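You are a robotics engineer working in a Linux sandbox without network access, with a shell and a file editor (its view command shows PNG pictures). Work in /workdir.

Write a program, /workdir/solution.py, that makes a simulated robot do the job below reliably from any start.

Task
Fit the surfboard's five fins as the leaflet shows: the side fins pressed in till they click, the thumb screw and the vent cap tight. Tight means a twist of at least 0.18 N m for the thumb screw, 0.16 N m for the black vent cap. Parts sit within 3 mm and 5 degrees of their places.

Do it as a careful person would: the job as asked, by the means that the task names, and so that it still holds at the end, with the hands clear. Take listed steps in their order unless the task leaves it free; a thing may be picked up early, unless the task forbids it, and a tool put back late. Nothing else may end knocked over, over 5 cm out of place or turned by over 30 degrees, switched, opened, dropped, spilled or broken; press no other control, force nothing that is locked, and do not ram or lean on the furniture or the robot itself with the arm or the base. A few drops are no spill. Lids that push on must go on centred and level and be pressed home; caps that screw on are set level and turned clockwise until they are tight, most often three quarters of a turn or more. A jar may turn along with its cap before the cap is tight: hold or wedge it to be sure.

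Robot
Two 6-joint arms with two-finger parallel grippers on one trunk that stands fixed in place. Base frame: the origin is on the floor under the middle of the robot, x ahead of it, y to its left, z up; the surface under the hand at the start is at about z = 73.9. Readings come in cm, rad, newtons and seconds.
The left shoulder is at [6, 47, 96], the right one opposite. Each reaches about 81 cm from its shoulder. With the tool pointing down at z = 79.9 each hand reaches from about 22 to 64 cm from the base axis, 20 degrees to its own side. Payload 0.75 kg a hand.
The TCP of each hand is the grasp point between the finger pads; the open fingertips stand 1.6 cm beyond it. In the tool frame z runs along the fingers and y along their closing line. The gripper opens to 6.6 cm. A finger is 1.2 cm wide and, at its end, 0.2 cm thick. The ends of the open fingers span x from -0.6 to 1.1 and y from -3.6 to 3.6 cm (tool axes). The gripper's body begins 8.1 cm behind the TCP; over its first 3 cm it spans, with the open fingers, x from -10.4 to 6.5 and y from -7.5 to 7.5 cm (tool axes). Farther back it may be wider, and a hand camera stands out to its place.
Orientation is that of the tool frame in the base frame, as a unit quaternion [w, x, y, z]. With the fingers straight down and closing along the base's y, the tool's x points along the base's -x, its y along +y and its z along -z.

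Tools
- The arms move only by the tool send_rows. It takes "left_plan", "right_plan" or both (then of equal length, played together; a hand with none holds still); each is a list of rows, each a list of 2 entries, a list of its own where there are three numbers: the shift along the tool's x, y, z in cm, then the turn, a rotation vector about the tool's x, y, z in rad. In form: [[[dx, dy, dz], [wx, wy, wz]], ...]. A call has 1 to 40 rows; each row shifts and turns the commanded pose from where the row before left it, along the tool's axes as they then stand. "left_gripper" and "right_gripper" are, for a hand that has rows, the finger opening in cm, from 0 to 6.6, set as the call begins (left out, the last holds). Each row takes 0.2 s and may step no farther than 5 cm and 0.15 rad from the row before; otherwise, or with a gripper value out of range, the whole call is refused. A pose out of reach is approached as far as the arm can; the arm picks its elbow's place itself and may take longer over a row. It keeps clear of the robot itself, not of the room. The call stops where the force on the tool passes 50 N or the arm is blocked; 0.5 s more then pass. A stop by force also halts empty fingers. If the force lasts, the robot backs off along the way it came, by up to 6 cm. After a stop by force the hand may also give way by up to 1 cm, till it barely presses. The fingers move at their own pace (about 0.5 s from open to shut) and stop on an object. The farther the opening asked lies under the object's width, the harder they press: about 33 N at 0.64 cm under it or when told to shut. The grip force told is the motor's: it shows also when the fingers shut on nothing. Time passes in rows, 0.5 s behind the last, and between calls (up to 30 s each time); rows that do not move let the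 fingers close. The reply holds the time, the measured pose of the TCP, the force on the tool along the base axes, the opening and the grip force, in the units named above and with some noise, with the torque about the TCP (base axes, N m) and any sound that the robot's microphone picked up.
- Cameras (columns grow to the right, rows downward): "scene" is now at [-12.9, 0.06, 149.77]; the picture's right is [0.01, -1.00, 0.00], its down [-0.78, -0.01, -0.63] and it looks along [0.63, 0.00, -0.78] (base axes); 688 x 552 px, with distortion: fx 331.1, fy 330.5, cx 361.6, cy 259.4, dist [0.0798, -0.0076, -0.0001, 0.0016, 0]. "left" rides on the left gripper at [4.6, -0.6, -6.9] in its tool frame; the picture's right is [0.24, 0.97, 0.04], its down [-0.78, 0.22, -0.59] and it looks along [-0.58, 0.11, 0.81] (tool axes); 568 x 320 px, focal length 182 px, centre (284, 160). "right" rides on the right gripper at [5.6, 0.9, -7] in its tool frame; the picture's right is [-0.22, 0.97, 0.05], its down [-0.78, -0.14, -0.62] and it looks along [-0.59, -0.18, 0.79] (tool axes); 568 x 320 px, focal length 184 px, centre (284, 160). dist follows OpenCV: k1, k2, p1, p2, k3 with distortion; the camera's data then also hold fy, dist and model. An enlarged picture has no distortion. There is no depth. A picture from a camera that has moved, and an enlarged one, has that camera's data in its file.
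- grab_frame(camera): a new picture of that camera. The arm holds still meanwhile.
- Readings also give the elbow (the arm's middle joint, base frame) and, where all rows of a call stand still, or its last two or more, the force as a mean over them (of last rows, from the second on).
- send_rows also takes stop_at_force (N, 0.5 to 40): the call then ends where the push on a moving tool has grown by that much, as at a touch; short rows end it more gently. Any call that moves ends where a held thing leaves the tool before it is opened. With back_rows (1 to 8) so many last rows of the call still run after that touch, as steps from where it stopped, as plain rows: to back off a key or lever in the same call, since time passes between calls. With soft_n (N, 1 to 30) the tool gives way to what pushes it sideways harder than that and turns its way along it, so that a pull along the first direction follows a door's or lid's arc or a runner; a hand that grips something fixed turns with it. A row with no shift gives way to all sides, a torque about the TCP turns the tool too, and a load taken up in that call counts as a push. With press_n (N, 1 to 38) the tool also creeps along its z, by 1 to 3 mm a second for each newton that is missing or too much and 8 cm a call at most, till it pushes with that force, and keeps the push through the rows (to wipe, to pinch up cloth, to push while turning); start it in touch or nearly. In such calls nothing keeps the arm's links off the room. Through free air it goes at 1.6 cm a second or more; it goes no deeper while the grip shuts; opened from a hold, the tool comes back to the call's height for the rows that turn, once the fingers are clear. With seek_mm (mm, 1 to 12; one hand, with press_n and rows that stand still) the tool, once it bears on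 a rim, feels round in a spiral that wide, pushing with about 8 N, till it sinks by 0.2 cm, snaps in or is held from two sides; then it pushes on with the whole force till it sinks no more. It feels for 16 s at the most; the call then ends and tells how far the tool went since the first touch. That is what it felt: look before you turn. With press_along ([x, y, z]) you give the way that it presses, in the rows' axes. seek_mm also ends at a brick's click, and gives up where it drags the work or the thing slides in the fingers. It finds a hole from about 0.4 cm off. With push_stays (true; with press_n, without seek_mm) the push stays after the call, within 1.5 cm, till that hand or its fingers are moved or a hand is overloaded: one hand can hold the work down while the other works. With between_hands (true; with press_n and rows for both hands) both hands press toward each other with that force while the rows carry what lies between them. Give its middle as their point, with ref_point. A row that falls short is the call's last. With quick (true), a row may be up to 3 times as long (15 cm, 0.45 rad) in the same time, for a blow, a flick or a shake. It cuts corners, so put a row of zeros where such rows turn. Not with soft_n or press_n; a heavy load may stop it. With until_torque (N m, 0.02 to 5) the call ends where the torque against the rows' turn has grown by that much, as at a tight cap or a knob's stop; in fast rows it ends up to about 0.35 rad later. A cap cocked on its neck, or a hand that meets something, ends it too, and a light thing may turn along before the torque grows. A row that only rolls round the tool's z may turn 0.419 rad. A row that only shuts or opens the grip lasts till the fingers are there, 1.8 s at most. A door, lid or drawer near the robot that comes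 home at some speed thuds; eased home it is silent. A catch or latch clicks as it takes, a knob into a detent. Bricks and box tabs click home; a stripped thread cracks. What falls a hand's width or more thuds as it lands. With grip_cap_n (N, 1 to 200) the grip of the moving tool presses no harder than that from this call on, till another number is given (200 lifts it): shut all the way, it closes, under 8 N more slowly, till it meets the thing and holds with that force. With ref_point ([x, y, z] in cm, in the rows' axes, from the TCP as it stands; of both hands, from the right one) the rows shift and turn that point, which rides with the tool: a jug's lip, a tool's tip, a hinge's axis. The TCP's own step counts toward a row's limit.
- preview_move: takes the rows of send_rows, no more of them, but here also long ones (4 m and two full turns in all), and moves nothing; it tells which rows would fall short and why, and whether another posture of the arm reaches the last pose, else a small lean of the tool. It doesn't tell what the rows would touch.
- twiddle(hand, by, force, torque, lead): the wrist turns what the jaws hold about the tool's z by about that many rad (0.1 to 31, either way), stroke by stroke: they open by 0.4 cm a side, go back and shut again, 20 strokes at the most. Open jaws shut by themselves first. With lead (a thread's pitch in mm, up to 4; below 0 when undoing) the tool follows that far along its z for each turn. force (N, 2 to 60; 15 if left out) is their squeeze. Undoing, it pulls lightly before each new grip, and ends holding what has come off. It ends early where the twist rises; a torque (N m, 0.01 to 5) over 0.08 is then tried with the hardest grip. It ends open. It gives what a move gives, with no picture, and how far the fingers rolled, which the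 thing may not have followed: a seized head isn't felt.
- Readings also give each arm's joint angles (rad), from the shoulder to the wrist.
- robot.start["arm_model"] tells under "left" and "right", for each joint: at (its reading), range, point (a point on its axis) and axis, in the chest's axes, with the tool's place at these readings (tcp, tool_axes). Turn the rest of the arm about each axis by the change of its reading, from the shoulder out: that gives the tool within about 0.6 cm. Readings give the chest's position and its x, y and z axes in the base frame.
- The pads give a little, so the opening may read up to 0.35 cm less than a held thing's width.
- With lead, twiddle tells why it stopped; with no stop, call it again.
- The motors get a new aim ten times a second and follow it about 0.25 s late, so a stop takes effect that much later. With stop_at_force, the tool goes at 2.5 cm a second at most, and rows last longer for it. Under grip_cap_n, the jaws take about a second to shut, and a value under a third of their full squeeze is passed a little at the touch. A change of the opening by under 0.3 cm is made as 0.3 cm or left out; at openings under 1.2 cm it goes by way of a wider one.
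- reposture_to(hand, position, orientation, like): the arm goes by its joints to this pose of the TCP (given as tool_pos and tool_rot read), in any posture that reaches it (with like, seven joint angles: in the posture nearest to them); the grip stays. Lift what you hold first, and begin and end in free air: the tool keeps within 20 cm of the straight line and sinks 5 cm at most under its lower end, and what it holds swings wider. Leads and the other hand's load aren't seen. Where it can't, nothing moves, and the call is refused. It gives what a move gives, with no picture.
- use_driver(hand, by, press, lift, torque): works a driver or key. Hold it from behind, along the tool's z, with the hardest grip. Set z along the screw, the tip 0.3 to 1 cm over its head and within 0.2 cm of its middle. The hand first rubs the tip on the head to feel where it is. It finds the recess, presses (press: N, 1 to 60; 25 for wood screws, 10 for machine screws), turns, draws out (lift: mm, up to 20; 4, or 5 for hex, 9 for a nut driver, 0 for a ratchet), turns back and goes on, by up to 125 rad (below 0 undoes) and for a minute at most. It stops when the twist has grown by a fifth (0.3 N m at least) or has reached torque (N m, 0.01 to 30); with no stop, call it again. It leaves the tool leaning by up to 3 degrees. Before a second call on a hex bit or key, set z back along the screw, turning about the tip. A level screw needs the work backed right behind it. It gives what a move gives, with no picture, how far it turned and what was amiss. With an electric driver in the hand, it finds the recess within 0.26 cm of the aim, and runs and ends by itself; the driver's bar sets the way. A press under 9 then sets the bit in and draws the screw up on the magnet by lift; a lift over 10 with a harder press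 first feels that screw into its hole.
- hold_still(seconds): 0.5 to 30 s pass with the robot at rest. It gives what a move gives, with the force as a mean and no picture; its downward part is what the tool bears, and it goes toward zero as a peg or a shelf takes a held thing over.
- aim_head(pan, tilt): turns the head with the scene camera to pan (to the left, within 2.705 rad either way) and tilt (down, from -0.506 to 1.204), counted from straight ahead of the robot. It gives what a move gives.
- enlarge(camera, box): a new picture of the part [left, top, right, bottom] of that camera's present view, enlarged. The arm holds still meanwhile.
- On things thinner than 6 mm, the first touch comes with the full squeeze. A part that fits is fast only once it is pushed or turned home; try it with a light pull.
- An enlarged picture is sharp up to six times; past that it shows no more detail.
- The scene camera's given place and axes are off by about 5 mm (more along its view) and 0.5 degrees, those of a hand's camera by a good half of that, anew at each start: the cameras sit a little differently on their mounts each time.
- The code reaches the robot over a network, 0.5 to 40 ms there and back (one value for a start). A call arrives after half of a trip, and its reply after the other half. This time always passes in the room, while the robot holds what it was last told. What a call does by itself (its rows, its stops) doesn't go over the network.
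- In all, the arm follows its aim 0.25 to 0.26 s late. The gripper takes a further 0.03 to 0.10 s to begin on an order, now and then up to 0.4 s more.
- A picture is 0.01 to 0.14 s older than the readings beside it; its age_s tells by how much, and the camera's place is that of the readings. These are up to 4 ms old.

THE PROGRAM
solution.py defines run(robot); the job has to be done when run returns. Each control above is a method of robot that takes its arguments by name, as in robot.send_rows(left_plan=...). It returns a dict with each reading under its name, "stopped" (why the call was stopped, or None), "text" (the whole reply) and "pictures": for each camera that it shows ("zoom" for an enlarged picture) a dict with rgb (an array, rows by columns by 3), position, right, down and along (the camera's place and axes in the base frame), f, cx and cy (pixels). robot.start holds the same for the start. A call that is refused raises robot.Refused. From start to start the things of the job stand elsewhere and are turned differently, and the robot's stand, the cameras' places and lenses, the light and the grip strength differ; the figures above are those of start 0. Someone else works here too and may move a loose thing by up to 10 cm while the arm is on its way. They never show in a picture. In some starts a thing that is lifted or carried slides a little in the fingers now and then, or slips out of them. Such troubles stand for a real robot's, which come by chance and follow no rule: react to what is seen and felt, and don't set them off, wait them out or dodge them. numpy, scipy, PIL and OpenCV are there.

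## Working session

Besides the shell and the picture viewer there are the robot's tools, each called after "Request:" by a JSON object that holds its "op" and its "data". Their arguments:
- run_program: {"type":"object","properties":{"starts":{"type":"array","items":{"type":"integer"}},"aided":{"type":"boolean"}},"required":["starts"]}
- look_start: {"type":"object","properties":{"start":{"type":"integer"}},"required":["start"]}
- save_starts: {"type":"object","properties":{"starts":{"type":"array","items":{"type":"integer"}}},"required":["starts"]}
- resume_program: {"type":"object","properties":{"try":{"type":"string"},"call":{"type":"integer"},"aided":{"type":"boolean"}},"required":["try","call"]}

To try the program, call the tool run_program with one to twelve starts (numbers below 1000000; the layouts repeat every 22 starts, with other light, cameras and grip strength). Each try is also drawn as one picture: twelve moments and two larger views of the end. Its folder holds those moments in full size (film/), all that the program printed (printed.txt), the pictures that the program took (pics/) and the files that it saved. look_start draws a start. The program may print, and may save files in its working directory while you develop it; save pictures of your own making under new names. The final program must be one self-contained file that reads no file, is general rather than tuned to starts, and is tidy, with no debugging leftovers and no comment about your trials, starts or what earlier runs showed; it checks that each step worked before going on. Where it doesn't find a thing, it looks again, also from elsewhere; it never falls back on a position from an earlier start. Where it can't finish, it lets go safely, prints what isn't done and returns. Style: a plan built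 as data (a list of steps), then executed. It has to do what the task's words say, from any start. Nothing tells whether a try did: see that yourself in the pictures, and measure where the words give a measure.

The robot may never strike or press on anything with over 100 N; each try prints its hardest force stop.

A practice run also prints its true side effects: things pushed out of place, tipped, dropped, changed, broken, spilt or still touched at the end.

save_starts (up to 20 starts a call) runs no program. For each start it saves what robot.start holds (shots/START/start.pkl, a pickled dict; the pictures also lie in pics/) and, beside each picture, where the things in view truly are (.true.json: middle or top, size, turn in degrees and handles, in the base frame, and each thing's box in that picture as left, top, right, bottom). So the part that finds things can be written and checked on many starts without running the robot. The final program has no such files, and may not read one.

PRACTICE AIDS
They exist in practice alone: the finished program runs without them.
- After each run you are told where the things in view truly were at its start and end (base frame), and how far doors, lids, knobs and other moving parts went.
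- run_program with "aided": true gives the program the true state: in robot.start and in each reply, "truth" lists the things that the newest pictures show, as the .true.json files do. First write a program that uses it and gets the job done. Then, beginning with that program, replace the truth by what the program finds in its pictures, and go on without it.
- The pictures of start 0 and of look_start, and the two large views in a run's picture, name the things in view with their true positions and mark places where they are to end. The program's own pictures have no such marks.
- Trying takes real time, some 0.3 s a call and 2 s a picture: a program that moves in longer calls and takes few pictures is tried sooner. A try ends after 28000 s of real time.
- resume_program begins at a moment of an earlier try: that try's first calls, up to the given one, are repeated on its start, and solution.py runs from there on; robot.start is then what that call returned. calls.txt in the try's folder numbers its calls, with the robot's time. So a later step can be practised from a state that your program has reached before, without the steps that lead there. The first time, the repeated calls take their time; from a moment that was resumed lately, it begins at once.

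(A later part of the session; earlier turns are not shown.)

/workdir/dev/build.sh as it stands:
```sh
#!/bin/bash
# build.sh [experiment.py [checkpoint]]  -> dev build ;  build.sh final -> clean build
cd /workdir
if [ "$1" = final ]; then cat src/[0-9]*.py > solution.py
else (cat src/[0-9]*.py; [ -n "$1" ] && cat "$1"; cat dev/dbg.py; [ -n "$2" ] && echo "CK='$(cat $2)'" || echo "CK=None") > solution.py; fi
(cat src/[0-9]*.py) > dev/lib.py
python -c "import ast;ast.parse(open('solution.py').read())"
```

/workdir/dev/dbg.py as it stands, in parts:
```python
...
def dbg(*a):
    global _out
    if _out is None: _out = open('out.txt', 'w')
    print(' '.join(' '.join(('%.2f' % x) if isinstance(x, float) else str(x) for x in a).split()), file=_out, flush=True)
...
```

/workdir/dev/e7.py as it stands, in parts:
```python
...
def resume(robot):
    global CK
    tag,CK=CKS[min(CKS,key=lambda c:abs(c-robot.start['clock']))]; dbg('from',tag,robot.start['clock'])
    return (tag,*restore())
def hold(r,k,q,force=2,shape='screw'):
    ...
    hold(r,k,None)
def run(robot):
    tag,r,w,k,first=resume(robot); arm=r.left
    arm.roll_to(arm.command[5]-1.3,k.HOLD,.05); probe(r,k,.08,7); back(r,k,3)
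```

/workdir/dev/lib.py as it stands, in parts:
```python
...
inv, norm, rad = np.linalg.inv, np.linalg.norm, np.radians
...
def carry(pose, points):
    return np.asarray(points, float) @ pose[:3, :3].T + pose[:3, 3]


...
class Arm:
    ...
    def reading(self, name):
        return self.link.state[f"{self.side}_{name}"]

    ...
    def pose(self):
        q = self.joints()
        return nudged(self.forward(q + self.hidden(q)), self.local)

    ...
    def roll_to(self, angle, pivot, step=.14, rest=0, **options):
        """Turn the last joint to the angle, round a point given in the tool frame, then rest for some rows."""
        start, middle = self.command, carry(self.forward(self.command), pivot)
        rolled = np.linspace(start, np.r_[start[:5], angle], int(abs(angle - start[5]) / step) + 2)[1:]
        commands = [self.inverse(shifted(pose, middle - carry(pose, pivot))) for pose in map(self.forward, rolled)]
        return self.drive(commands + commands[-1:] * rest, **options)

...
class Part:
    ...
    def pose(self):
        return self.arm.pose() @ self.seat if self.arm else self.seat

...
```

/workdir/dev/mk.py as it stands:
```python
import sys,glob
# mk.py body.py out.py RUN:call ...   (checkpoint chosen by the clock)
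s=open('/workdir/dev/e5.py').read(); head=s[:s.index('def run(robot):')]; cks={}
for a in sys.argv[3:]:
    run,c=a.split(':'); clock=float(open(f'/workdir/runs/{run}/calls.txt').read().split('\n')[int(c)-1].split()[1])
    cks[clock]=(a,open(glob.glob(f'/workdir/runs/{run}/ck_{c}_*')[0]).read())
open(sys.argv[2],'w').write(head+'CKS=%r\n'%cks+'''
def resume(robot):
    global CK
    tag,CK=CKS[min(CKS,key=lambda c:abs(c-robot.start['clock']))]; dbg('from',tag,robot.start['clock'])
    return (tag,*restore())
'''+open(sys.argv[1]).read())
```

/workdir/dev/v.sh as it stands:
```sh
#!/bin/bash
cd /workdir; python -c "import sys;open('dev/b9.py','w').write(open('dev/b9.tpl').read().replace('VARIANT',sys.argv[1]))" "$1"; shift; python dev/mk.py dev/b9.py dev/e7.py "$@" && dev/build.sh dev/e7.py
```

Request:
{"op": "resume_program", "data": {"try": "029_start5", "call": 317, "aided": true}}

```text
start 5: the program ran to its end; ended at 730 s after 88 calls; force stops 0; side effects: the hand isn't clear of fin screw; fin screw was turned back after it was tightened; picture: runs/031_start5/film.png
truly, at the start (base frame, cm): red centre fin middle [61.9, -7.4, 81.6], turned -106.0 degrees; orange fin middle [38.6, -2.9, 80.6], turned -107.0 degrees; orange fin middle [44.2, -4.5, 80.6], turned -106.0 degrees; yellow fin middle [49.8, -5.8, 79.3], turned -106.0 degrees; yellow fin middle [55.3, -7.4, 79.3], turned -106.0 degrees; thumb screw middle [36.0, -23.2, 75.9], turned 149.0 degrees; black vent cap middle [41.5, -25.2, 75.9], turned -148.0 degrees; screw holder middle [38.8, -24.2, 74.6], turned -110.0 degrees; fin holder middle [50.1, -4.9, 74.7], turned -106.0 degrees
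truly, at the end (base frame, cm): red centre fin middle [49.8, 20.5, 87.7], turned -85.0 degrees; orange fin middle [38.6, -2.9, 80.6], turned -107.0 degrees; orange fin middle [44.1, -4.5, 80.6], turned -106.0 degrees; yellow fin middle [49.8, -5.8, 79.3], turned -106.0 degrees; yellow fin middle [55.3, -7.4, 79.3], turned -106.0 degrees; thumb screw middle [49.1, 29.3, 82.7], turned 148.0 degrees; black vent cap middle [41.4, 16.1, 84.6], turned -33.0 degrees; screw holder middle [41.6, 13.2, 83.3], turned 5.0 degrees; fin holder middle [50.1, -4.9, 74.7], turned -106.0 degrees
```

```bash
cd /workdir && for r in 030 031; do grep "^probe\|^truth\|^back\|sound\|crack\|^final\|Troub\|Missing" runs/${r}_start5/out.txt | cut -c1-300; echo; done
```

```text
probe 4.75 4/4 4/1 [-0.6, 0.3, -4.0]
truth [([49.1, 29.3, 82.7], 83.0, 0, [81.1, 84.2])] h 1.459
back -0.01
truth [([49.1, 29.3, 82.7], 114.0, 0, [81.1, 84.2])] h 1.466
back 0.01
truth [([49.1, 29.3, 82.7], 144.0, 0, [81.1, 84.2])] h 1.472
back -0.04
truth [([49.1, 29.3, 82.7], 176.0, 0, [81.2, 84.2])] h 1.497

probe 31.94 6/4 9/3 9/1 21/6 24/6 24/5 30/10 [-0.6, -0.7, 4.6]
truth [([49.1, 29.3, 82.7], 57.0, 0, [81.1, 84.2])] h 1.465
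back 0.01
truth [([49.1, 29.3, 82.7], 87.0, 0, [81.1, 84.2])] h 1.466
back -0.05
truth [([49.1, 29.3, 82.7], 118.0, 0, [81.1, 84.2])] h 1.479
back -0.03
truth [([49.1, 29.3, 82.7], 148.0, 0, [81.1, 84.2])] h 1.487
```

```bash
cd /workdir && ls runs/020_start12 | grep ck_ | tr '\n' ' '; python - <<'E'
s=open('dev/b8.py').read(); s=s[:s.index('def run(robot)')]+'''
def run(robot):
    tag,r,w,k,first=resume(robot); arm=r.left
    k.height=r.board[2,3]+1.52*r.size
    for x,z,step,rest in [(.22,1.25,.03,5),(.22,1.25,.03,0),(.22,1.25,.01,0),(.22,.7,.03,0),(.22,1.7,.03,0),(0,.9,.03,0),(.5,.9,.03,0),(.22,1.25,.13,0)]:
        k.HOLD=np.array([x,0,z]); hold(r,k,2,0); s=[]; p=carry(arm.pose(),k.HOLD); ws=[]
        for c in range(max(21,int(.63/step))):
            arm.roll_to(arm.command[5]-step,k.HOLD,rest=rest); s.append(round(100*arm.reading('ft_torque')[2])); ws.append(round(100*arm.reading('width'))%100)
        dbg('probe',x,z,step,rest,'mean',float(np.mean(s[2:])),carry(inv(arm.pose()),p),*s[:42]); dbg('probe w',*ws[:42])
    hold(r,k,None)
'''
open('dev/b9.py','w').write(s)
E
python dev/mk.py dev/b9.py dev/e7.py 020_start12:845 && dev/build.sh dev/e7.py
```

```text
ck_1004_set_the_far_rear_fin_i.bin ck_1074_press_the_far_rear_fin.bin ck_1077_set_the_near_rear_fin_.bin ck_1140_press_the_near_rear_fi.bin ck_1143_set_the_far_front_fin_.bin ck_118_seat_the_red_centre_fi.bin ck_1213_press_the_far_front_fi.bin ck_1216_set_the_near_front_fin.bin ck_121_bring_the_screw_holder.bin ck_1275_press_the_near_front_f.bin ck_202_set_the_thumb_screw_in.bin ck_257_tighten_the_thumb_scre.bin ck_51_set_the_red_centre_fin.bin ck_845_set_the_vent_cap_in.bin ck_891_tighten_the_vent_cap.bin ck_965_put_the_screw_holder_b.bin 
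```

Request:
{"op": "resume_program", "data": {"try": "020_start12", "call": 845, "aided": true}}

```text
start 12: the program ran to its end; ended at 1718 s after 325 calls; force stops 0; side effects: the hand isn't clear of fin screw; picture: runs/032_start12/film.png
truly, at the start (base frame, cm): red centre fin middle [52.4, -1.6, 81.1], turned -85.0 degrees; orange fin middle [29.3, -5.5, 80.1], turned -85.0 degrees; orange fin middle [35.0, -5.1, 80.1], turned -85.0 degrees; yellow fin middle [40.7, -4.3, 78.9], turned -85.0 degrees; yellow fin middle [46.3, -3.9, 78.9], turned -85.0 degrees; thumb screw middle [45.7, -16.1, 75.6], turned 103.0 degrees; black vent cap middle [51.3, -17.2, 75.6], turned 171.0 degrees; fin holder middle [40.6, -3.4, 74.3], turned -85.0 degrees; screw holder middle [48.5, -16.6, 74.2], turned -101.0 degrees
truly, at the end (base frame, cm): red centre fin middle [47.5, 27.6, 87.2], turned -87.0 degrees; orange fin middle [29.3, -5.5, 80.1], turned -85.0 degrees; orange fin middle [35.0, -5.1, 80.1], turned -85.0 degrees; yellow fin middle [40.7, -4.3, 78.9], turned -85.0 degrees; yellow fin middle [46.3, -3.9, 78.9], turned -85.0 degrees; thumb screw middle [46.9, 36.3, 82.2], turned 153.0 degrees; black vent cap middle [40.4, 20.1, 84.1], turned -83.0 degrees; screw holder middle [40.7, 17.3, 82.8], turned 5.0 degrees; fin holder middle [40.6, -3.4, 74.3], turned -85.0 degrees
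```

```bash
cd /workdir && grep "^probe\|^truth\|^back\|sound\|crack\|^final\|Troub\|Missing" runs/032_start12/out.txt | cut -c1-200
```

```text
truth [([46.9, 36.3, 82.2], 156.0, 0, [80.7, 83.7])] h 1.446
probe 0.22 1.25 0.03 5 mean 20.05 [ 0.2 -0.04 1.31] 19 16 17 12 14 22 18 23 31 28 21 21 16 11 14 18 18 20 26 24 27
probe w 18 18 18 18 18 18 18 18 18 18 18 18 18 18 18 18 18 18 18 18 16
truth [([46.9, 36.3, 82.2], 156.0, 0, [80.7, 83.7])] h 1.457
probe 0.22 1.25 0.03 0 mean 20.11 [0.33 0.01 1.34] 20 22 15 14 17 17 23 23 27 30 22 21 17 8 13 18 15 22 25 29 26
probe w 18 18 18 18 18 18 18 18 18 18 18 18 18 18 18 18 18 18 18 16 16
truth [([46.9, 36.3, 82.2], 155.0, 0, [80.7, 83.7])] h 1.477
probe 0.22 1.25 0.01 0 mean 19.41 [0.58 0.06 1.35] 6 17 17 14 19 15 13 18 15 7 12 12 15 13 15 17 17 22 16 20 16 23 21 22 25 29 23 30 27 31 23 22 23 19 23 20 17 15 16 16 12 10
probe w 16 16 16 18 18 16 16 16 16 16 16 18 18 18 18 18 18 18 18 18 18 18 18 18 18 18 18 18 16 16 16 16 16 16 16 16 16 16 16 16 16 16
truth [([46.9, 36.3, 82.2], 155.0, 0, [80.7, 83.7])] h 1.446
probe 0.22 0.70 0.03 0 mean 24.89 [0.45 0.03 0.8 ] 22 31 21 22 19 20 24 24 28 33 29 29 27 23 24 22 18 25 25 28 32
probe w 20 20 20 20 20 20 20 20 20 20 20 20 20 20 20 20 20 20 20 20 20
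truth [([46.9, 36.3, 82.2], 154.0, 0, [80.7, 83.7])] h 1.461
probe 0.22 1.70 0.03 0 mean 16.58 [ 0.32 -0.04 1.84] 17 22 13 14 15 12 14 20 17 24 19 21 14 15 11 9 14 17 17 26 23
probe w 11 11 11 11 13 13 13 13 13 13 11 11 11 11 11 13 13 13 13 13 11
truth [([46.9, 36.3, 82.2], 154.0, 0, [80.7, 83.7])] h 1.440
probe 0 0.90 0.03 0 mean 21.42 [-0.18 -0.02 0.93] 20 20 15 16 16 18 25 28 23 26 25 23 19 11 19 19 20 22 24 32 26
probe w 20 20 20 20 20 20 20 20 20 20 20 20 20 20 20 20 20 20 20 20 20
truth [([46.9, 36.3, 82.2], 154.0, 0, [80.7, 83.7])] h 1.456
probe 0.50 0.90 0.03 0 mean 20.95 [ 0.62 -0.02 1.04] 20 22 22 16 13 15 19 18 25 27 28 29 24 20 16 19 14 19 24 28 22
probe w 20 20 20 20 20 20 20 20 20 20 20 20 20 20 20 20 20 20 20 20 20
truth [([46.9, 36.3, 82.2], 153.0, 0, [80.7, 83.7])] h 1.455
probe 0.22 1.25 0.13 0 mean 19.84 [ 0.36 -0.04 1.65] 11 25 22 21 21 11 23 18 20 17 17 27 19 24 19 16 23 14 26 21 18
probe w 18 18 18 18 16 16 16 13 16 13 16 16 13 16 13 16 13 13 16 13 16
truth [([46.9, 36.3, 82.2], 153.0, 0, [80.7, 83.7])] h 1.427
```

```bash
cd /workdir && wc -l src/* && cat dev/build.sh && cat src/10_geom.py src/20_arm.py
```

```text
   78 src/10_geom.py
  296 src/20_arm.py
  154 src/30_picture.py
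   44 src/35_board.py
  184 src/37_shapes.py
  203 src/40_rig.py
   92 src/45_part.py
  228 src/50_fins.py
  239 src/60_knobs.py
   57 src/70_plan.py
 1575 total
#!/bin/bash
# build.sh [experiment.py [checkpoint]]  -> dev build ;  build.sh final -> clean build
cd /workdir
if [ "$1" = final ]; then cat src/[0-9]*.py > solution.py
else (cat src/[0-9]*.py; [ -n "$1" ] && cat "$1"; cat dev/dbg.py; [ -n "$2" ] && echo "CK='$(cat $2)'" || echo "CK=None") > solution.py; fi
(cat src/[0-9]*.py) > dev/lib.py
python -c "import ast;ast.parse(open('solution.py').read())"
import contextlib
import itertools

import cv2
import numpy as np
from scipy.optimize import least_squares
from scipy.spatial.transform import Rotation

inv, norm, rad = np.linalg.inv, np.linalg.norm, np.radians
X, Y, Z = np.eye(3)


class Trouble(Exception):
    """A step did not work."""


class Missing(Trouble):
    """A thing is not where it was looked for."""


# ---------------------------------------------------------------- geometry

def turn(vector):
    return Rotation.from_rotvec(vector).as_matrix()


def frame(axes=np.eye(3), place=(0, 0, 0)):
    pose = np.eye(4)
    pose[:3, :3], pose[:3, 3] = axes, place
    return pose


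def carry(pose, points):
    return np.asarray(points, float) @ pose[:3, :3].T + pose[:3, 3]


def shifted(pose, by):
    return frame(pose[:3, :3], pose[:3, 3] + by)


def nudged(pose, by):
    """The pose shifted by by[:3] and turned about its own origin by by[3:]."""
    return frame(turn(by[3:]) @ pose[:3, :3], pose[:3, 3] + by[:3])


def gap(start, goal):
    """The nudge that takes start to goal."""
    spin = Rotation.from_matrix(goal[:3, :3] @ start[:3, :3].T).as_rotvec()
    return np.r_[goal[:3, 3] - start[:3, 3], spin]


def unit(vectors):
    return vectors / (norm(vectors, axis=-1, keepdims=True) + 1e-12)


def upright(place, yaw):
    return frame(turn(Z * yaw), place)


def yaw_of(pose):
    return np.arctan2(pose[1, 0], pose[0, 0])


def tilt_of(pose):
    return np.arccos(np.clip(pose[2, 2], -1, 1))


def hand_pose(place, yaw=0, lean=0, side=0):
    """Fingers down with the tool's x along yaw, then leant toward its x and y (degrees)."""
    down = np.diag([1., -1, -1])
    return frame(turn(Z * rad(yaw)) @ down @ turn(Y * rad(lean)) @ turn(-X * rad(side)), place)


def backed(pose, by):
    """The hand's pose drawn back along its fingers."""
    return shifted(pose, -by * pose[:3, 2])


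# ---------------------------------------------------------------- the arms

def about(axis, angle):
    c, s = np.cos(angle), np.sin(angle)
    i, j = (axis + 1) % 3, (axis + 2) % 3
    axes = np.eye(3)
    axes[i, i], axes[i, j], axes[j, i], axes[j, j] = c, -s, s, c
    return axes


def gripper_lofts(opening):
    """Fingers, rail, body, camera mount and camera, each between two sections: x from, x to, y from, y to, z."""
    half = opening / 2
    finger = np.array([(-.25, .9, half - .03, half + .2, 1.7), (-2.8, 2.5, half + .5, half + 2.8, -4.6),
                       (-2.2, 2.6, half + .5, half + 2.8, -7.3)])
    other = finger[:, [0, 1, 3, 2, 4]] * (1, 1, -1, -1, 1)
    return np.array([finger[:2], other[:2], finger[1:], other[1:],
                     [(-2, 2, -7.5, 7.5, -7.3), (-2.5, 2.5, -7.5, 7.5, -10.3)],
                     [(-4, 3, -3, 3, -8.3), (-3.3, 3.3, -3.3, 3.3, -26)],
                     [(-10.4, -9, -2.2, 2.2, -9), (-11.4, -4, -2.2, 2.2, -12.5)],
                     [(4.5, 6.5, -2, 2, -6.8), (2, 6.5, -2, 2, -9.4)]])


def corners(loft):
    return np.array([(x, y, z) for x0, x1, y0, y1, z in np.linspace(*loft, 3) for x in (x0, x1) for y in (y0, y1)])


def clearance(hand, opening, points):
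    """The distance from the gripper at that pose to the nearest point; below 0 where one is inside."""
    points, least = carry(inv(hand), points), np.inf
    for front, back in gripper_lofts(opening):
        x0, x1, y0, y1 = (np.interp(points[:, 2], (back[4], front[4]), ends) for ends in zip(back[:4], front[:4]))
        beyond = np.array([np.maximum(low - values, values - high)
                           for values, low, high in zip(points.T, (x0, y0, back[4]), (x1, y1, front[4]))])
        least = min(least, (norm(np.maximum(beyond, 0), axis=0) + np.minimum(beyond.max(0), 0)).min())
    return least


class Arm:
    """Kinematics, calibration and motion of one arm. Poses are true ones unless called read."""

    JOINTS = [0, 1, 3, 4, 5, 6]
    PLAY = np.array([3, 13, 9, 4.5, 4, 3]) * 1e-3     # a command leads its joint by this
    END_MARGIN = np.array([.1, .075, .24, .12, .1, .12])
    STIFFNESS = np.array([230, 250, 230, 80, 100, 20])  # N m for each rad
    STILL = [[0, 0, 0], [0, 0, 0]]

    def __init__(self, link, side):
        self.link, self.side = link, side
        model = link.robot.start["arm_model"][side]
        chest = np.array(link.robot.start["chest position"])
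        points = np.array(model["point"])[self.JOINTS] + chest
        upper = points[2] - points[1]
        self.shoulder, self.sign = points[1], np.sign(model["axis"][0][2])
        self.upper, self.fore = norm(upper), norm(points[4] - points[2])
        self.hand = norm(model["tcp"] + chest - points[4])
        outward = about(2, self.sign * model["at"][0]) @ X
        self.crook = np.arctan2(upper @ outward, upper[2]) - model["at"][1]
        low, high = np.array(model["range"])[self.JOINTS].T
        self.low, self.high = low + self.END_MARGIN, high - self.END_MARGIN
        self.offset, self.flex = np.zeros(6), np.zeros(6)
        self.eye = inv(self.read_pose()) @ Picture(side, link.robot.start["pictures"][side]).pose
        self.local = np.zeros(6)        # what the last look near here found amiss
        self.command = self.joints()    # the commanded joint angles, which lead the read ones
        self.load = np.zeros(6)         # the part of that lead which presses on something
        self.play = self.PLAY           # as learnt so far
        self.slid = np.zeros(6)         # the way in which each joint last moved slowly

    def reading(self, name):
        return self.link.state[f"{self.side}_{name}"]

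    def read_pose(self):
        w, x, y, z = self.reading("tool_rot")
        return frame(Rotation.from_quat([x, y, z, w]).as_matrix(), self.reading("tool_pos"))

    def joints(self):
        pose = self.read_pose()
        angles = np.array(self.reading("joint angles"))[self.JOINTS]
        weights = np.repeat([1 / .02, 1 / .0006], 3)
        slope = self.jacobian(angles) * weights[:, None]
        miss = gap(self.forward(angles), pose) * weights
        return angles + np.linalg.solve(slope.T @ slope + np.eye(6) / .001 ** 2, slope.T @ miss)

    def chain(self, q):
        """The tool's pose, and a point and the direction of each joint's axis."""
        waist = about(2, self.sign * q[0])
        fore = waist @ about(1, q[1] + q[2])
        rolled = fore @ about(2, self.sign * q[3])
        hand = rolled @ about(1, q[4]) @ about(2, self.sign * q[5])
        elbow = self.shoulder + waist @ about(1, q[1] + self.crook) @ Z * self.upper
        wrist = elbow + fore[:, 2] * self.fore
        points = np.array([self.shoulder, self.shoulder, elbow, wrist, wrist, wrist])
        axes = np.array([self.sign * Z, waist[:, 1], waist[:, 1], self.sign * fore[:, 2],
                         rolled[:, 1], self.sign * hand[:, 2]])
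        return frame(hand, wrist + hand[:, 2] * self.hand), points, axes

    def forward(self, q):
        return self.chain(q)[0]

    def jacobian(self, q):
        tool, points, axes = self.chain(q)
        return np.r_[np.cross(axes, tool[:3, 3] - points).T, axes.T]

    def weight_torques(self, q):
        """Rough torques (N m) that the links' weight puts on the joints."""
        tool, points, axes = self.chain(q)
        shoulder, elbow, wrist = points[1:4]
        middles = np.array([.3 * shoulder + .7 * elbow, .37 * elbow + .63 * wrist,
                            .48 * wrist + .52 * tool[:3, 3] - tool[:3, 0]])
        borne = np.array([[1, 1, 1]] * 2 + [[0, 1, 1]] + [[0, 0, 1]] * 3) * [.8, .73, .72]
        moments = borne @ middles - borne.sum(1)[:, None] * points
        return .0981 * (moments[:, 0] * axes[:, 1] - moments[:, 1] * axes[:, 0])

    def inverse(self, pose):
        """Joint angles for a pose, elbow up; a pose beyond reach gives the stretched arm."""
        wrist = pose[:3, 3] - pose[:3, 2] * self.hand - self.shoulder
        heading = np.arctan2(wrist[1], wrist[0])
        cosine = (wrist @ wrist - self.upper ** 2 - self.fore ** 2) / (2 * self.upper * self.fore)
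        bend = np.arccos(np.clip(cosine, -1, 1))
        slope = np.arctan2(norm(wrist[:2]), wrist[2]) - np.arctan2(
            self.fore * np.sin(bend), self.upper + self.fore * np.cos(bend))
        rest = (about(2, heading) @ about(1, slope + bend)).T @ pose[:3, :3]
        return np.array([self.sign * heading, slope - self.crook, bend + self.crook,
                         self.sign * np.arctan2(rest[1, 2], rest[0, 2]),
                         np.arccos(np.clip(rest[2, 2], -1, 1)),
                         self.sign * np.arctan2(rest[2, 1], -rest[2, 0])])

    def hidden(self, q):
        """By how much the joints truly stand beyond their readings."""
        return self.offset + self.flex * self.weight_torques(q)

    def pose(self):
        q = self.joints()
        return nudged(self.forward(q + self.hidden(q)), self.local)

    def joints_for(self, pose):
        q = self.inverse(nudged(pose, -self.local))
        return q - self.hidden(q)

    def outward(self, pose):
        return unit((pose[:3, 3] - self.hand * pose[:3, 2] - self.shoulder) * [1, 1, 0])

    def leeway(self, *poses, spare=.5):
        """The least angle left to any joint's end at the poses, moved spare cm outward; below 0 is out of reach."""
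        q = np.array([self.joints_for(shifted(pose, spare * self.outward(pose))) for pose in poses])
        return min((q - self.low).min(), (self.high - q).min(), q[:, 4].min() - .15)

    def reachable(self, pose, leeway=.05, spare=.5, most=25.):
        """The pose, drawn toward the shoulder as far as is needed to reach it."""
        nearer = (shifted(pose, -by * self.outward(pose)) for by in most * np.linspace(0, 1, 30) ** 2)
        return next((each for each in nearer if self.leeway(each, spare=spare) > leeway), pose)

    def line_to(self, start, goal, count=40):
        """The joint angles along a straight line, or None if the arm cannot follow it."""
        way = gap(start, goal)
        path = np.array([self.joints_for(nudged(start, way * share)) for share in np.linspace(0, 1, count)])
        allowed = np.clip(path, self.low, self.high)
        beyond = abs(path - allowed).max(1)
        if beyond.max() < max(beyond[0], beyond[-1]) + .01 and abs(np.diff(path, axis=0)).max() < 1:
            return allowed

    def path_to(self, goal, step):
        """Joint angles row by row, easing in and out: along a straight line if the arm can follow one."""
        path = self.line_to(self.pose(), goal)
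        if path is None:
            path = np.linspace(self.joints(), np.clip(self.joints_for(goal), self.low, self.high), 10)
        ways = np.array([gap(*pair) for pair in itertools.pairwise(map(self.forward, path))])
        efforts = norm(ways[:, :3], axis=1), 28 * norm(ways[:, 3:], axis=1), 14 * abs(np.diff(path, axis=0)).max(1)
        lengths = np.r_[0, np.cumsum(np.max(efforts, 0) + 1e-9)] / step
        rows = np.arange(1, np.ceil(lengths[-1] + 2 * min(1, lengths[-1] / 3)) + 1)
        pace = np.minimum(np.minimum(rows, rows[::-1]), 3)
        return np.array([np.interp(lengths[-1] * np.cumsum(pace) / pace.sum(), lengths, q) for q in path.T]).T

    def drive(self, commands, grip=None, **options):
        """Send rows that take the commanded joint angles through commands; tell whether all ran."""
        commands = [self.command, *np.clip(commands, self.low - .01, self.high + .01)]
        rows = []
        for before, after in itertools.pairwise(map(self.forward, commands)):
            way = gap(before, after)
            count = int(max(norm(way[:3]) / 4.8, norm(way[3:]) / .145)) + 1
            for k in range(count):
                axes = nudged(before, way * k / count)[:3, :3]
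                rows.append((way.reshape(2, 3) @ axes / count).tolist())
        if grip is not None:
            options[f"{self.side}_gripper"] = float(grip)
        for k in range(0, len(rows), 40):
            reply = self.link.act("send_rows", **{f"{self.side}_plan": rows[k:k + 40]}, **options)
            stopped = reply["stopped"] or ""
            if stopped or "out of reach" in reply["text"]:
                self.command, self.load = self.joints(), np.zeros(6)
                if "left the tool" in stopped:
                    raise Trouble(f"something has slipped out of the {self.side} hand")
                if stopped and "torque" not in stopped:
                    raise Trouble(f"the {self.side} arm has met something")
                return False
        self.command = commands[-1]
        return True

    def follow(self, path, grip=None, load=None):
        """Take the read joint angles through path, leading each joint by what its friction needs.

        load is a further lead that makes the tool press. In free air a joint that has moved
        slowly is taken to lead by just its play, and one that has turned back tells that play."""
        first, free = self.joints(), load is None and not self.load.any()
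        lead = self.command - first if free else np.clip(self.command - first - self.load, -self.play, self.play)
        path = [*path, *[path[-1]] * (0 if free else 3 - len(path))]
        loads = np.linspace(self.load, np.zeros(6) if load is None else load, 4)
        commands, ways = [], np.zeros(6)
        for k, (before, q) in enumerate(itertools.pairwise([first, *path])):
            way = np.sign(q - before) * (abs(q - before) * len(path) > .0008)
            lead = np.where(way, way * np.clip(way * lead, self.play, 1.5 * self.play), lead)
            ways = np.where(way, way, ways)
            commands.append(q + lead + loads[min(k + 1, 3)])
        self.load = loads[-1]
        done = self.drive(commands, grip)
        last = self.joints()
        moved, lead = last - first, self.command - last
        slid = ways * (done & free & (ways * moved > .001) & (abs(moved).max() < .04 * len(path)))
        learnt = self.play + .15 * (slid * self.slid < 0) * (slid * lead - self.play)
        self.play = np.clip(learnt, self.PLAY / 3, self.PLAY * 3)
        self.slid = np.where(abs(moved) > .001, slid, self.slid)
        lead = np.where(slid, (lead + slid * self.play) / 2, lead)
        self.command = last + (np.clip(lead, -self.play, self.play) if free and abs(moved).max() > .1 else lead)
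        return done

    def move(self, goal, step=3., grip=None, within=None):
        """Move through free air; with within (cm), correct till the tool is that close."""
        goal = self.reachable(goal, 0, 0, 1.5)
        done = self.follow(self.path_to(goal, step), grip)
        for _ in range(5 if within else 0):
            miss = gap(self.pose(), goal)
            if not done or max(norm(miss[:3]), 6 * norm(miss[3:])) < within:
                break
            done = self.move(goal, .5)
        return done

    def travel(self, goal, over, grip=None, step=3.):
        """Go to goal by way of that height."""
        for pose in (self.pose(), goal):
            if pose[2, 3] < over - 1:
                self.move(self.reachable(shifted(pose, Z * (over - pose[2, 3])), 0), step)
        self.local = np.zeros(6)
        return self.move(goal, min(step, 2.), grip)

    def bear(self, goals, force, point):
        """Move through the poses while bearing down with that force at the point."""
        q = self.joints()
        q += self.hidden(q)
        wrench = np.r_[-Z, np.cross(point - self.forward(q)[:3, 3], -Z)] * force / 100
        path = np.clip([self.joints_for(goal) for goal in goals], self.low, self.high)
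        return self.follow(path, load=self.jacobian(q).T @ wrench / self.STIFFNESS)

    def roll_to(self, angle, pivot, step=.14, rest=0, **options):
        """Turn the last joint to the angle, round a point given in the tool frame, then rest for some rows."""
        start, middle = self.command, carry(self.forward(self.command), pivot)
        rolled = np.linspace(start, np.r_[start[:5], angle], int(abs(angle - start[5]) / step) + 2)[1:]
        commands = [self.inverse(shifted(pose, middle - carry(pose, pivot))) for pose in map(self.forward, rolled)]
        return self.drive(commands + commands[-1:] * rest, **options)

    def relax(self):
        """Stop pressing."""
        self.load = np.zeros(6)
        self.drive(np.linspace(self.command, self.joints(), 4)[1:])

    def grip(self, width):
        """Set the opening and tell what it comes to."""
        self.link.act("send_rows", **{f"{self.side}_plan": [self.STILL] * 4,
                                      f"{self.side}_gripper": float(width)})
        return self.reading("width")


class Link:
    """The robot, its newest readings and the number of clicks it has heard."""

    def __init__(self, robot):
        self.robot, self.state, self.clicks = robot, dict(robot.start), 0

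    def call(self, control, **arguments):
        try:
            reply = getattr(self.robot, control)(**arguments)
        except self.robot.Refused as refusal:
            raise Trouble(f"{control} was refused: {refusal}") from refusal
        self.clicks += "snap" in reply["text"] or "click" in reply["text"]
        return reply

    def act(self, control, **arguments):
        reply = self.call(control, **arguments)
        self.state.update(reply)
        return reply

    def picture(self, camera, box=None):
        if box is None:
            return Picture(camera, self.call("grab_frame", camera=camera)["pictures"][camera])
        return Picture(camera, self.call("enlarge", camera=camera, box=box)["pictures"]["zoom"])
```

```bash
cd /workdir && cat src/45_part.py src/50_fins.py
```

```text
# ---------------------------------------------------------------- handling

class Part:
    """A loose thing: where it stands, or where it sits in the hand that holds it."""

    def __init__(self, rig, shape, pose):
        self.rig, self.shape, self.arm, self.seat = rig, shape, None, pose

    @property
    def pose(self):
        return self.arm.pose() @ self.seat if self.arm else self.seat

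    def put(self, pose, arm=None):
        self.arm, self.seat = arm, inv(arm.pose()) @ pose if arm else pose

    def hand_for(self, pose):
        """Where the hand has to be for the part to have that pose."""
        return pose @ inv(self.seat)

    def is_in(self, arm):
        return arm.reading("width") > .6 * self.shape.thick

    def check_hold(self, arm):
        if not self.is_in(arm):
            raise Trouble(f"the {arm.side} hand does not hold the {self.shape.title}")

    def see_in_hand(self, viewer, spread, reaches, least=.42):
        """Measure how the part sits in the fingers, in which it may have slid or swung."""
        self.check_hold(self.arm)
        pads = backed(self.arm.pose(), -1)
        slides = itertools.product((0, reaches[0], -reaches[0]), (0, reaches[0], -reaches[0]), (0, .2, -.2))
        guesses = [pads @ frame(turn(swing * Y), (x, 0, z)) @ inv(pads) @ self.pose for x, z, swing in slides]
        body = Body(self.shape, self.pose, spread)
        self.put(self.rig.measure(body, "in the hand", viewer, reaches, least, guesses[1:]), self.arm)

    def clasp(self, arm):
        pose = self.pose
        arm.grip(0)
        self.check_hold(arm)
        self.put(pose, arm)

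    def release(self, opening):
        arm, self.rig.carried = self.arm, None
        self.put(self.pose)
        arm.relax()
        arm.grip(opening)

    def depth(self, mouth):
        """How far the part is below the pose in which it just meets its hole."""
        return mouth[2, 3] - self.pose[2, 3]

    def bear(self, mouth, force, deeper, aside=(0, 0)):
        goal = shifted(mouth, np.r_[aside, -self.depth(mouth) - deeper])
        self.arm.bear([self.hand_for(goal)], force, mouth[:3, 3] - self.shape.depth * Z)
        self.check_hold(self.arm)

    def sink(self, mouth, enough, aside=(0, 0)):
        """Lower the part lightly till it rests on something; tell whether it has sunk enough first."""
        force = 0
        for _ in range(16):
            before = self.depth(mouth)
            self.bear(mouth, force, .25, aside)
            if self.depth(mouth) > enough:
                return True
            if self.depth(mouth) < before + .08:
                force += 2.5
                if force > 5 or self.arm.reading("contact_force")[2] > 5:
                    break
        return False

    def feel_in(self, mouth, enough, spread):
        """Lower the part into its hole; where it meets the rim, try again beside that."""
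        angles = 2.4 * np.arange(8)
        for aside in spread * np.linspace(0, 1, 8)[:, None] * np.c_[np.cos(angles), np.sin(angles)]:
            self.arm.move(self.hand_for(shifted(mouth, np.r_[aside, -self.depth(mouth)])), .3, within=.07)
            if self.sink(mouth, enough, aside):
                return True
            self.bear(mouth, 0, -.25, aside)
        return False

    def lift_off(self, mouth, height):
        self.bear(mouth, 0, -.2)
        self.arm.move(self.hand_for(shifted(mouth, height * Z)), .5)

    def set_down(self, place):
        """Lower the part onto the surface at that place, and let go."""
        goal = frame(self.pose[:3, :3], place + self.shape.depth * Z)
        self.arm.travel(self.arm.reachable(self.hand_for(shifted(goal, 2 * Z))), place[2] + 18)
        self.sink(frame(goal[:3, :3], np.r_[self.pose[:2, 3], goal[2, 3]]), 1.5)
        self.release(min(6.6, self.shape.thick + 2))


# ---------------------------------------------------------------- fins

class FinWork:
    """The right hand takes a fin out of the holder and passes it to the left, which fits it."""

    ROW = [("orange", -12), ("orange", -6), ("yellow", 0), ("yellow", 6), ("red", 12)]
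    HOLDER_HEIGHT = 2.6
    OPENING = 3.2

    def __init__(self, rig):
        self.rig, self.holder, self.slid = rig, None, 0
        self.fitted, self.clicks_before = {}, 0

    def waiting(self):
        """The fins that are not in their boxes yet, with their poses in the holder; the last is next."""
        return [(Fin(name, self.rig.size, True), frame(place=self.rig.size * y * Y))
                for name, y in self.ROW[:len(self.ROW) - len(self.fitted)]]

    def obstacles(self):
        """Points all over the fins and their holder."""
        top = self.rig.size * grid((-7.5, -15), (7.5, 15), 0, 1.5).reshape(-1, 3)
        return np.concatenate([carry(self.holder, top),
                               *(carry(self.holder @ seat, shape.filled()) for shape, seat in self.waiting()),
                               *(carry(self.rig.seat(box), shape.filled()) for box, shape in self.fitted.items())])

    def find_holder(self):
        rig = self.rig
        places = grid((22, -38), (72, 22), rig.bench + self.HOLDER_HEIGHT * rig.size, .6).reshape(-1, 3)
        picture = rig.without_hands(rig.look("scene", np.r_[places - 8 * X, places + 15 * Z]))
        turns = turn(rad(np.arange(-150, -29, 4))[:, None] * Z)
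        score, holder = search(self.waiting(), picture, places[~rig.over_board(places, -2)], turns)
        if score < .15:
            raise Missing("no fins are to be seen in the holder")
        self.holder = holder
        self.see_waiting(0)

    def see_waiting(self, index, arm=None):
        """The pose of a waiting fin, which must stand near where the holder was last seen."""
        shape, seat = self.waiting()[index]
        pose = self.rig.measure(Body(shape, self.holder @ seat, (.6, .6, .15, .025, .005, .04)), "in the holder", arm)
        self.holder = upright(pose[:3, 3], yaw_of(pose)) @ inv(seat)
        return pose

    def way_out(self, shape, pose):
        """The fin's poses out of its slot, out from under the board's tail, and up."""
        risen = shifted(pose, (shape.depth + .7) * Z)
        drawn = next(each for each in (shifted(risen, by * pose[:3, 0]) for by in itertools.count())
                     if not self.rig.over_board(carry(each, shape.points), 1.5).any())
        return [risen, drawn, shifted(drawn, 14 * Z)]

    def pick_grip(self, shape, pose, spare):
        """The right hand's leeway and pose at the tip of a fin that stands there."""
        hands = [pose @ backed(hand_pose(shape.spot(.4, .76), 180, lean), .9) for lean in (55, 60, 50, 65, 45, 70, 40)]
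        return max(((min(.05, self.rig.right.leeway(hand, backed(hand, 5), spare=spare)), hand) for hand in hands),
                   key=lambda choice: choice[0])

    def grasp(self, index):
        """Take hold of one of the waiting fins."""
        rig, arm = self.rig, self.rig.right
        shape, pose = Fin(self.waiting()[index][0].name, rig.size), self.see_waiting(index)
        leeway, hand = self.pick_grip(shape, pose, .5)
        if leeway < 0:
            raise Trouble(f"the {shape.title} is out of reach")
        grip = inv(pose) @ hand
        arm.travel(backed(hand, 6), rig.bench + 22, self.OPENING)
        for back in (5, 0):
            pose = self.see_waiting(index, arm)
            arm.move(backed(pose @ grip, back), 1., within=.15)
        fin = Part(rig, shape, pose)
        fin.clasp(arm)
        return fin

    def slide_holder(self, fin, by):
        """Slide the holder along its row by a fin that stands in it."""
        way = by * self.holder[:3, 1]
        fin.arm.move(shifted(fin.arm.pose(), way), .4)
        self.holder, self.slid = shifted(self.holder, way), self.slid + by

    def draw_near(self):
        """Bring the next fin within the right hand's reach."""
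        arm, (shape, seat) = self.rig.right, self.waiting()[-1]
        if self.pick_grip(shape, self.holder @ seat, .9)[0] < 0:
            by = next((by for by in range(12) if self.pick_grip(shape, self.holder @ shifted(seat, -by * Y), 2.5)[0] > 0), 12)
            handle = self.grasp(0)
            self.slide_holder(handle, -by)
            handle.release(self.OPENING)
            arm.move(backed(arm.pose(), 6), 1.)
            self.rig.park(arm)
            self.find_holder()

    def pick(self):
        arm = self.rig.right
        self.find_holder()
        self.draw_near()
        fin = self.grasp(-1)
        if self.slid and len(self.waiting()) == 1:
            self.slide_holder(fin, -self.slid)
        risen, drawn, high = map(fin.hand_for, self.way_out(fin.shape, fin.pose))
        arm.move(risen, .4, within=.3)
        self.rig.carried = fin
        arm.move(drawn, 1.)
        arm.move(arm.reachable(high), 2.)
        return fin

    def see_held(self, fin):
        fin.see_in_hand(self.rig.left, (.5, .1, .5, .015, .1, .015), (1.8, 1.2, .8, .5, .3, .15))

    def hand_over(self, fin, grip):
        rig, left, right = self.rig, self.rig.left, self.rig.right
        meeting = upright((37, 6, rig.bench + 18.5), rad(-90))
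        right.move(fin.hand_for(meeting), 2.)
        left.travel(backed(meeting @ grip, 10), rig.bench + 29, self.OPENING)
        self.see_held(fin)
        left.move(backed(fin.pose @ grip, 6), 1., within=.2)
        left.move(fin.pose @ grip, 1.)
        self.see_held(fin)
        left.move(fin.pose @ grip, .5, within=.12)
        fin.clasp(left)
        right.grip(self.OPENING)
        right.move(backed(right.pose(), 7), 1.5)
        right.move(hand_pose(right.shoulder + [27, 14, 8], 90, 55))

    def lean_needed(self, pose, grip):
        """The least tilt of the fin toward the robot with which the left hand gets it to the pose."""
        for tilt in rad(np.arange(0, 25, .5)):
            hand = pose @ frame(turn(X * tilt)) @ grip
            if self.rig.left.leeway(hand, shifted(hand, 2.5 * Z)) > 0:
                break
        return tilt

    def grip_for(self, shape, box):
        grips = [backed(hand_pose(shape.spot(.03, .43), 0, lean), .9) for lean in (35, 30, 40, 45, 50)]
        return min(grips, key=lambda grip: self.lean_needed(self.rig.seat(box), grip))

    def mouth(self, fin, box):
        """The pose in which the held fin's tab meets its slot."""
        seat = self.rig.seat(box)
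        return seat @ frame(turn(X * self.lean_needed(seat, inv(fin.seat)))) @ frame(place=fin.shape.depth * Z)

    def set_in(self, fin, box):
        """Bring the tab over its slot and feel it in."""
        rig, arm, shape = self.rig, self.rig.left, fin.shape
        hand = fin.hand_for(self.mouth(fin, box))
        arm.travel(shifted(hand, 2 * Z), hand[2, 3] + 15 * rig.size)
        self.see_held(fin)
        arm.move(fin.hand_for(shifted(self.mouth(fin, box), .9 * Z)), .5, within=.12)
        for spread in (.2, .3, .4):
            self.see_held(fin)
            mouth = self.mouth(fin, box)
            arm.move(fin.hand_for(shifted(mouth, .3 * Z)), .5, within=.08)
            if fin.feel_in(mouth, .45, spread):
                return mouth
            fin.lift_off(mouth, .9)
        raise Trouble(f"the {shape.title} does not go into its box")

    @property
    def clicked(self):
        return self.rig.link.clicks > self.clicks_before

    def let_stand(self, fin, box):
        """Let go of the fin in its slot; one that leans is nudged upright with the open fingers."""
        arm, seat = self.rig.left, self.rig.seat(box)
        hand, leans = arm.pose(), tilt_of(fin.pose) > .03
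        between = carry(shifted(seat, (fin.pose - seat)[2, 3] * Z) @ inv(fin.seat), Z)
        fin.release(1.7)
        if leans:
            turns = (turn(seat[:3, 0] * more) @ hand[:3, :3] for more in rad(np.arange(0, 15, .5)))
            goals = (frame(axes, between - axes[:, 2]) for axes in turns)
            arm.move(next((goal for goal in goals if arm.leeway(goal) > 0), hand), .2, within=.12)
        arm.grip(self.OPENING)
        back = np.cross(seat[:3, 1], np.cross(seat[:3, 1], arm.pose()[:3, 2]))
        arm.move(arm.reachable(shifted(arm.pose(), 7 * back), 0), 1.)

    def insert(self, box):
        """Bring the next fin from the holder and stand it in its box."""
        rig, (shape, _) = self.rig, self.waiting()[-1]
        try:
            fin = rig.carried or self.pick()
        except Missing as missing:
            if self.misfit(shape, box) is None:
                raise missing
        else:
            if fin.arm is rig.right:
                self.hand_over(fin, self.grip_for(shape, box))
            self.clicks_before = rig.link.clicks
            mouth = self.set_in(fin, box)
            fin.sink(mouth, shape.depth + .2)
            for force in (5,) if box == "centre" or tilt_of(mouth) > .03 else (5, 10, 15, 20):
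                if not self.clicked:
                    fin.bear(mouth, force, .1)
            self.let_stand(fin, box)
        self.fitted[box] = shape

    def misfit(self, shape, box):
        """The nudge by which the fin in the box is off its place, or None if none stands there."""
        body = Body(shape, self.rig.seat(box), (.1, .03, .5, .03, .05, .01))
        with contextlib.suppress(Missing):
            return gap(body.expected, self.rig.measure(body, "in its box", None, (1.2, .8, .5, .3, .15)))

    def press_on_top(self, shape, box, forces):
        """Press the fin down with the shut fingers on its edge above the tab, till it clicks."""
        arm, seat, spot = self.rig.left, self.rig.seat(box), shape.spot(.14, .805)
        hands = [seat @ hand_pose(spot, -90, -lean) @ frame(place=(-.3, 0, -1.65)) for lean in range(40)]
        hand = max(hands, key=lambda each: min(.08, arm.leeway(each, shifted(each, 3 * Z))))
        arm.travel(shifted(hand, 3 * Z), hand[2, 3] + 5, 0)
        arm.move(shifted(hand, .9 * Z), .5, within=.08)
        for force in (0, 0, 1, 2, *forces):
            if not self.clicked:
                arm.bear([shifted(hand, (arm.pose()[2, 3] - hand[2, 3] - .2) * Z)], force, carry(seat, spot))
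        arm.relax()
        arm.move(shifted(hand, 3 * Z), 1.)

    def press_home(self, box, clicks):
        """Make sure that the fin is all the way in and, if its box has a catch, that this has clicked."""
        shape, forces = self.fitted[box], range(5, 41 if clicks else 16, 5)
        for again in (False, True):
            if again or (clicks and not self.clicked):
                self.clicks_before = self.rig.link.clicks
                self.press_on_top(shape, box, forces)
            self.rig.park(self.rig.left)
            miss = self.misfit(shape, box)
            if miss is None:
                raise Missing(f"the {shape.title} does not stand in its box")
            if norm(miss[:3]) < .3 and norm(miss[3:]) < rad(4) and (self.clicked or again or not clicks):
                return
        raise Trouble(f"the {shape.title} is not home")
```

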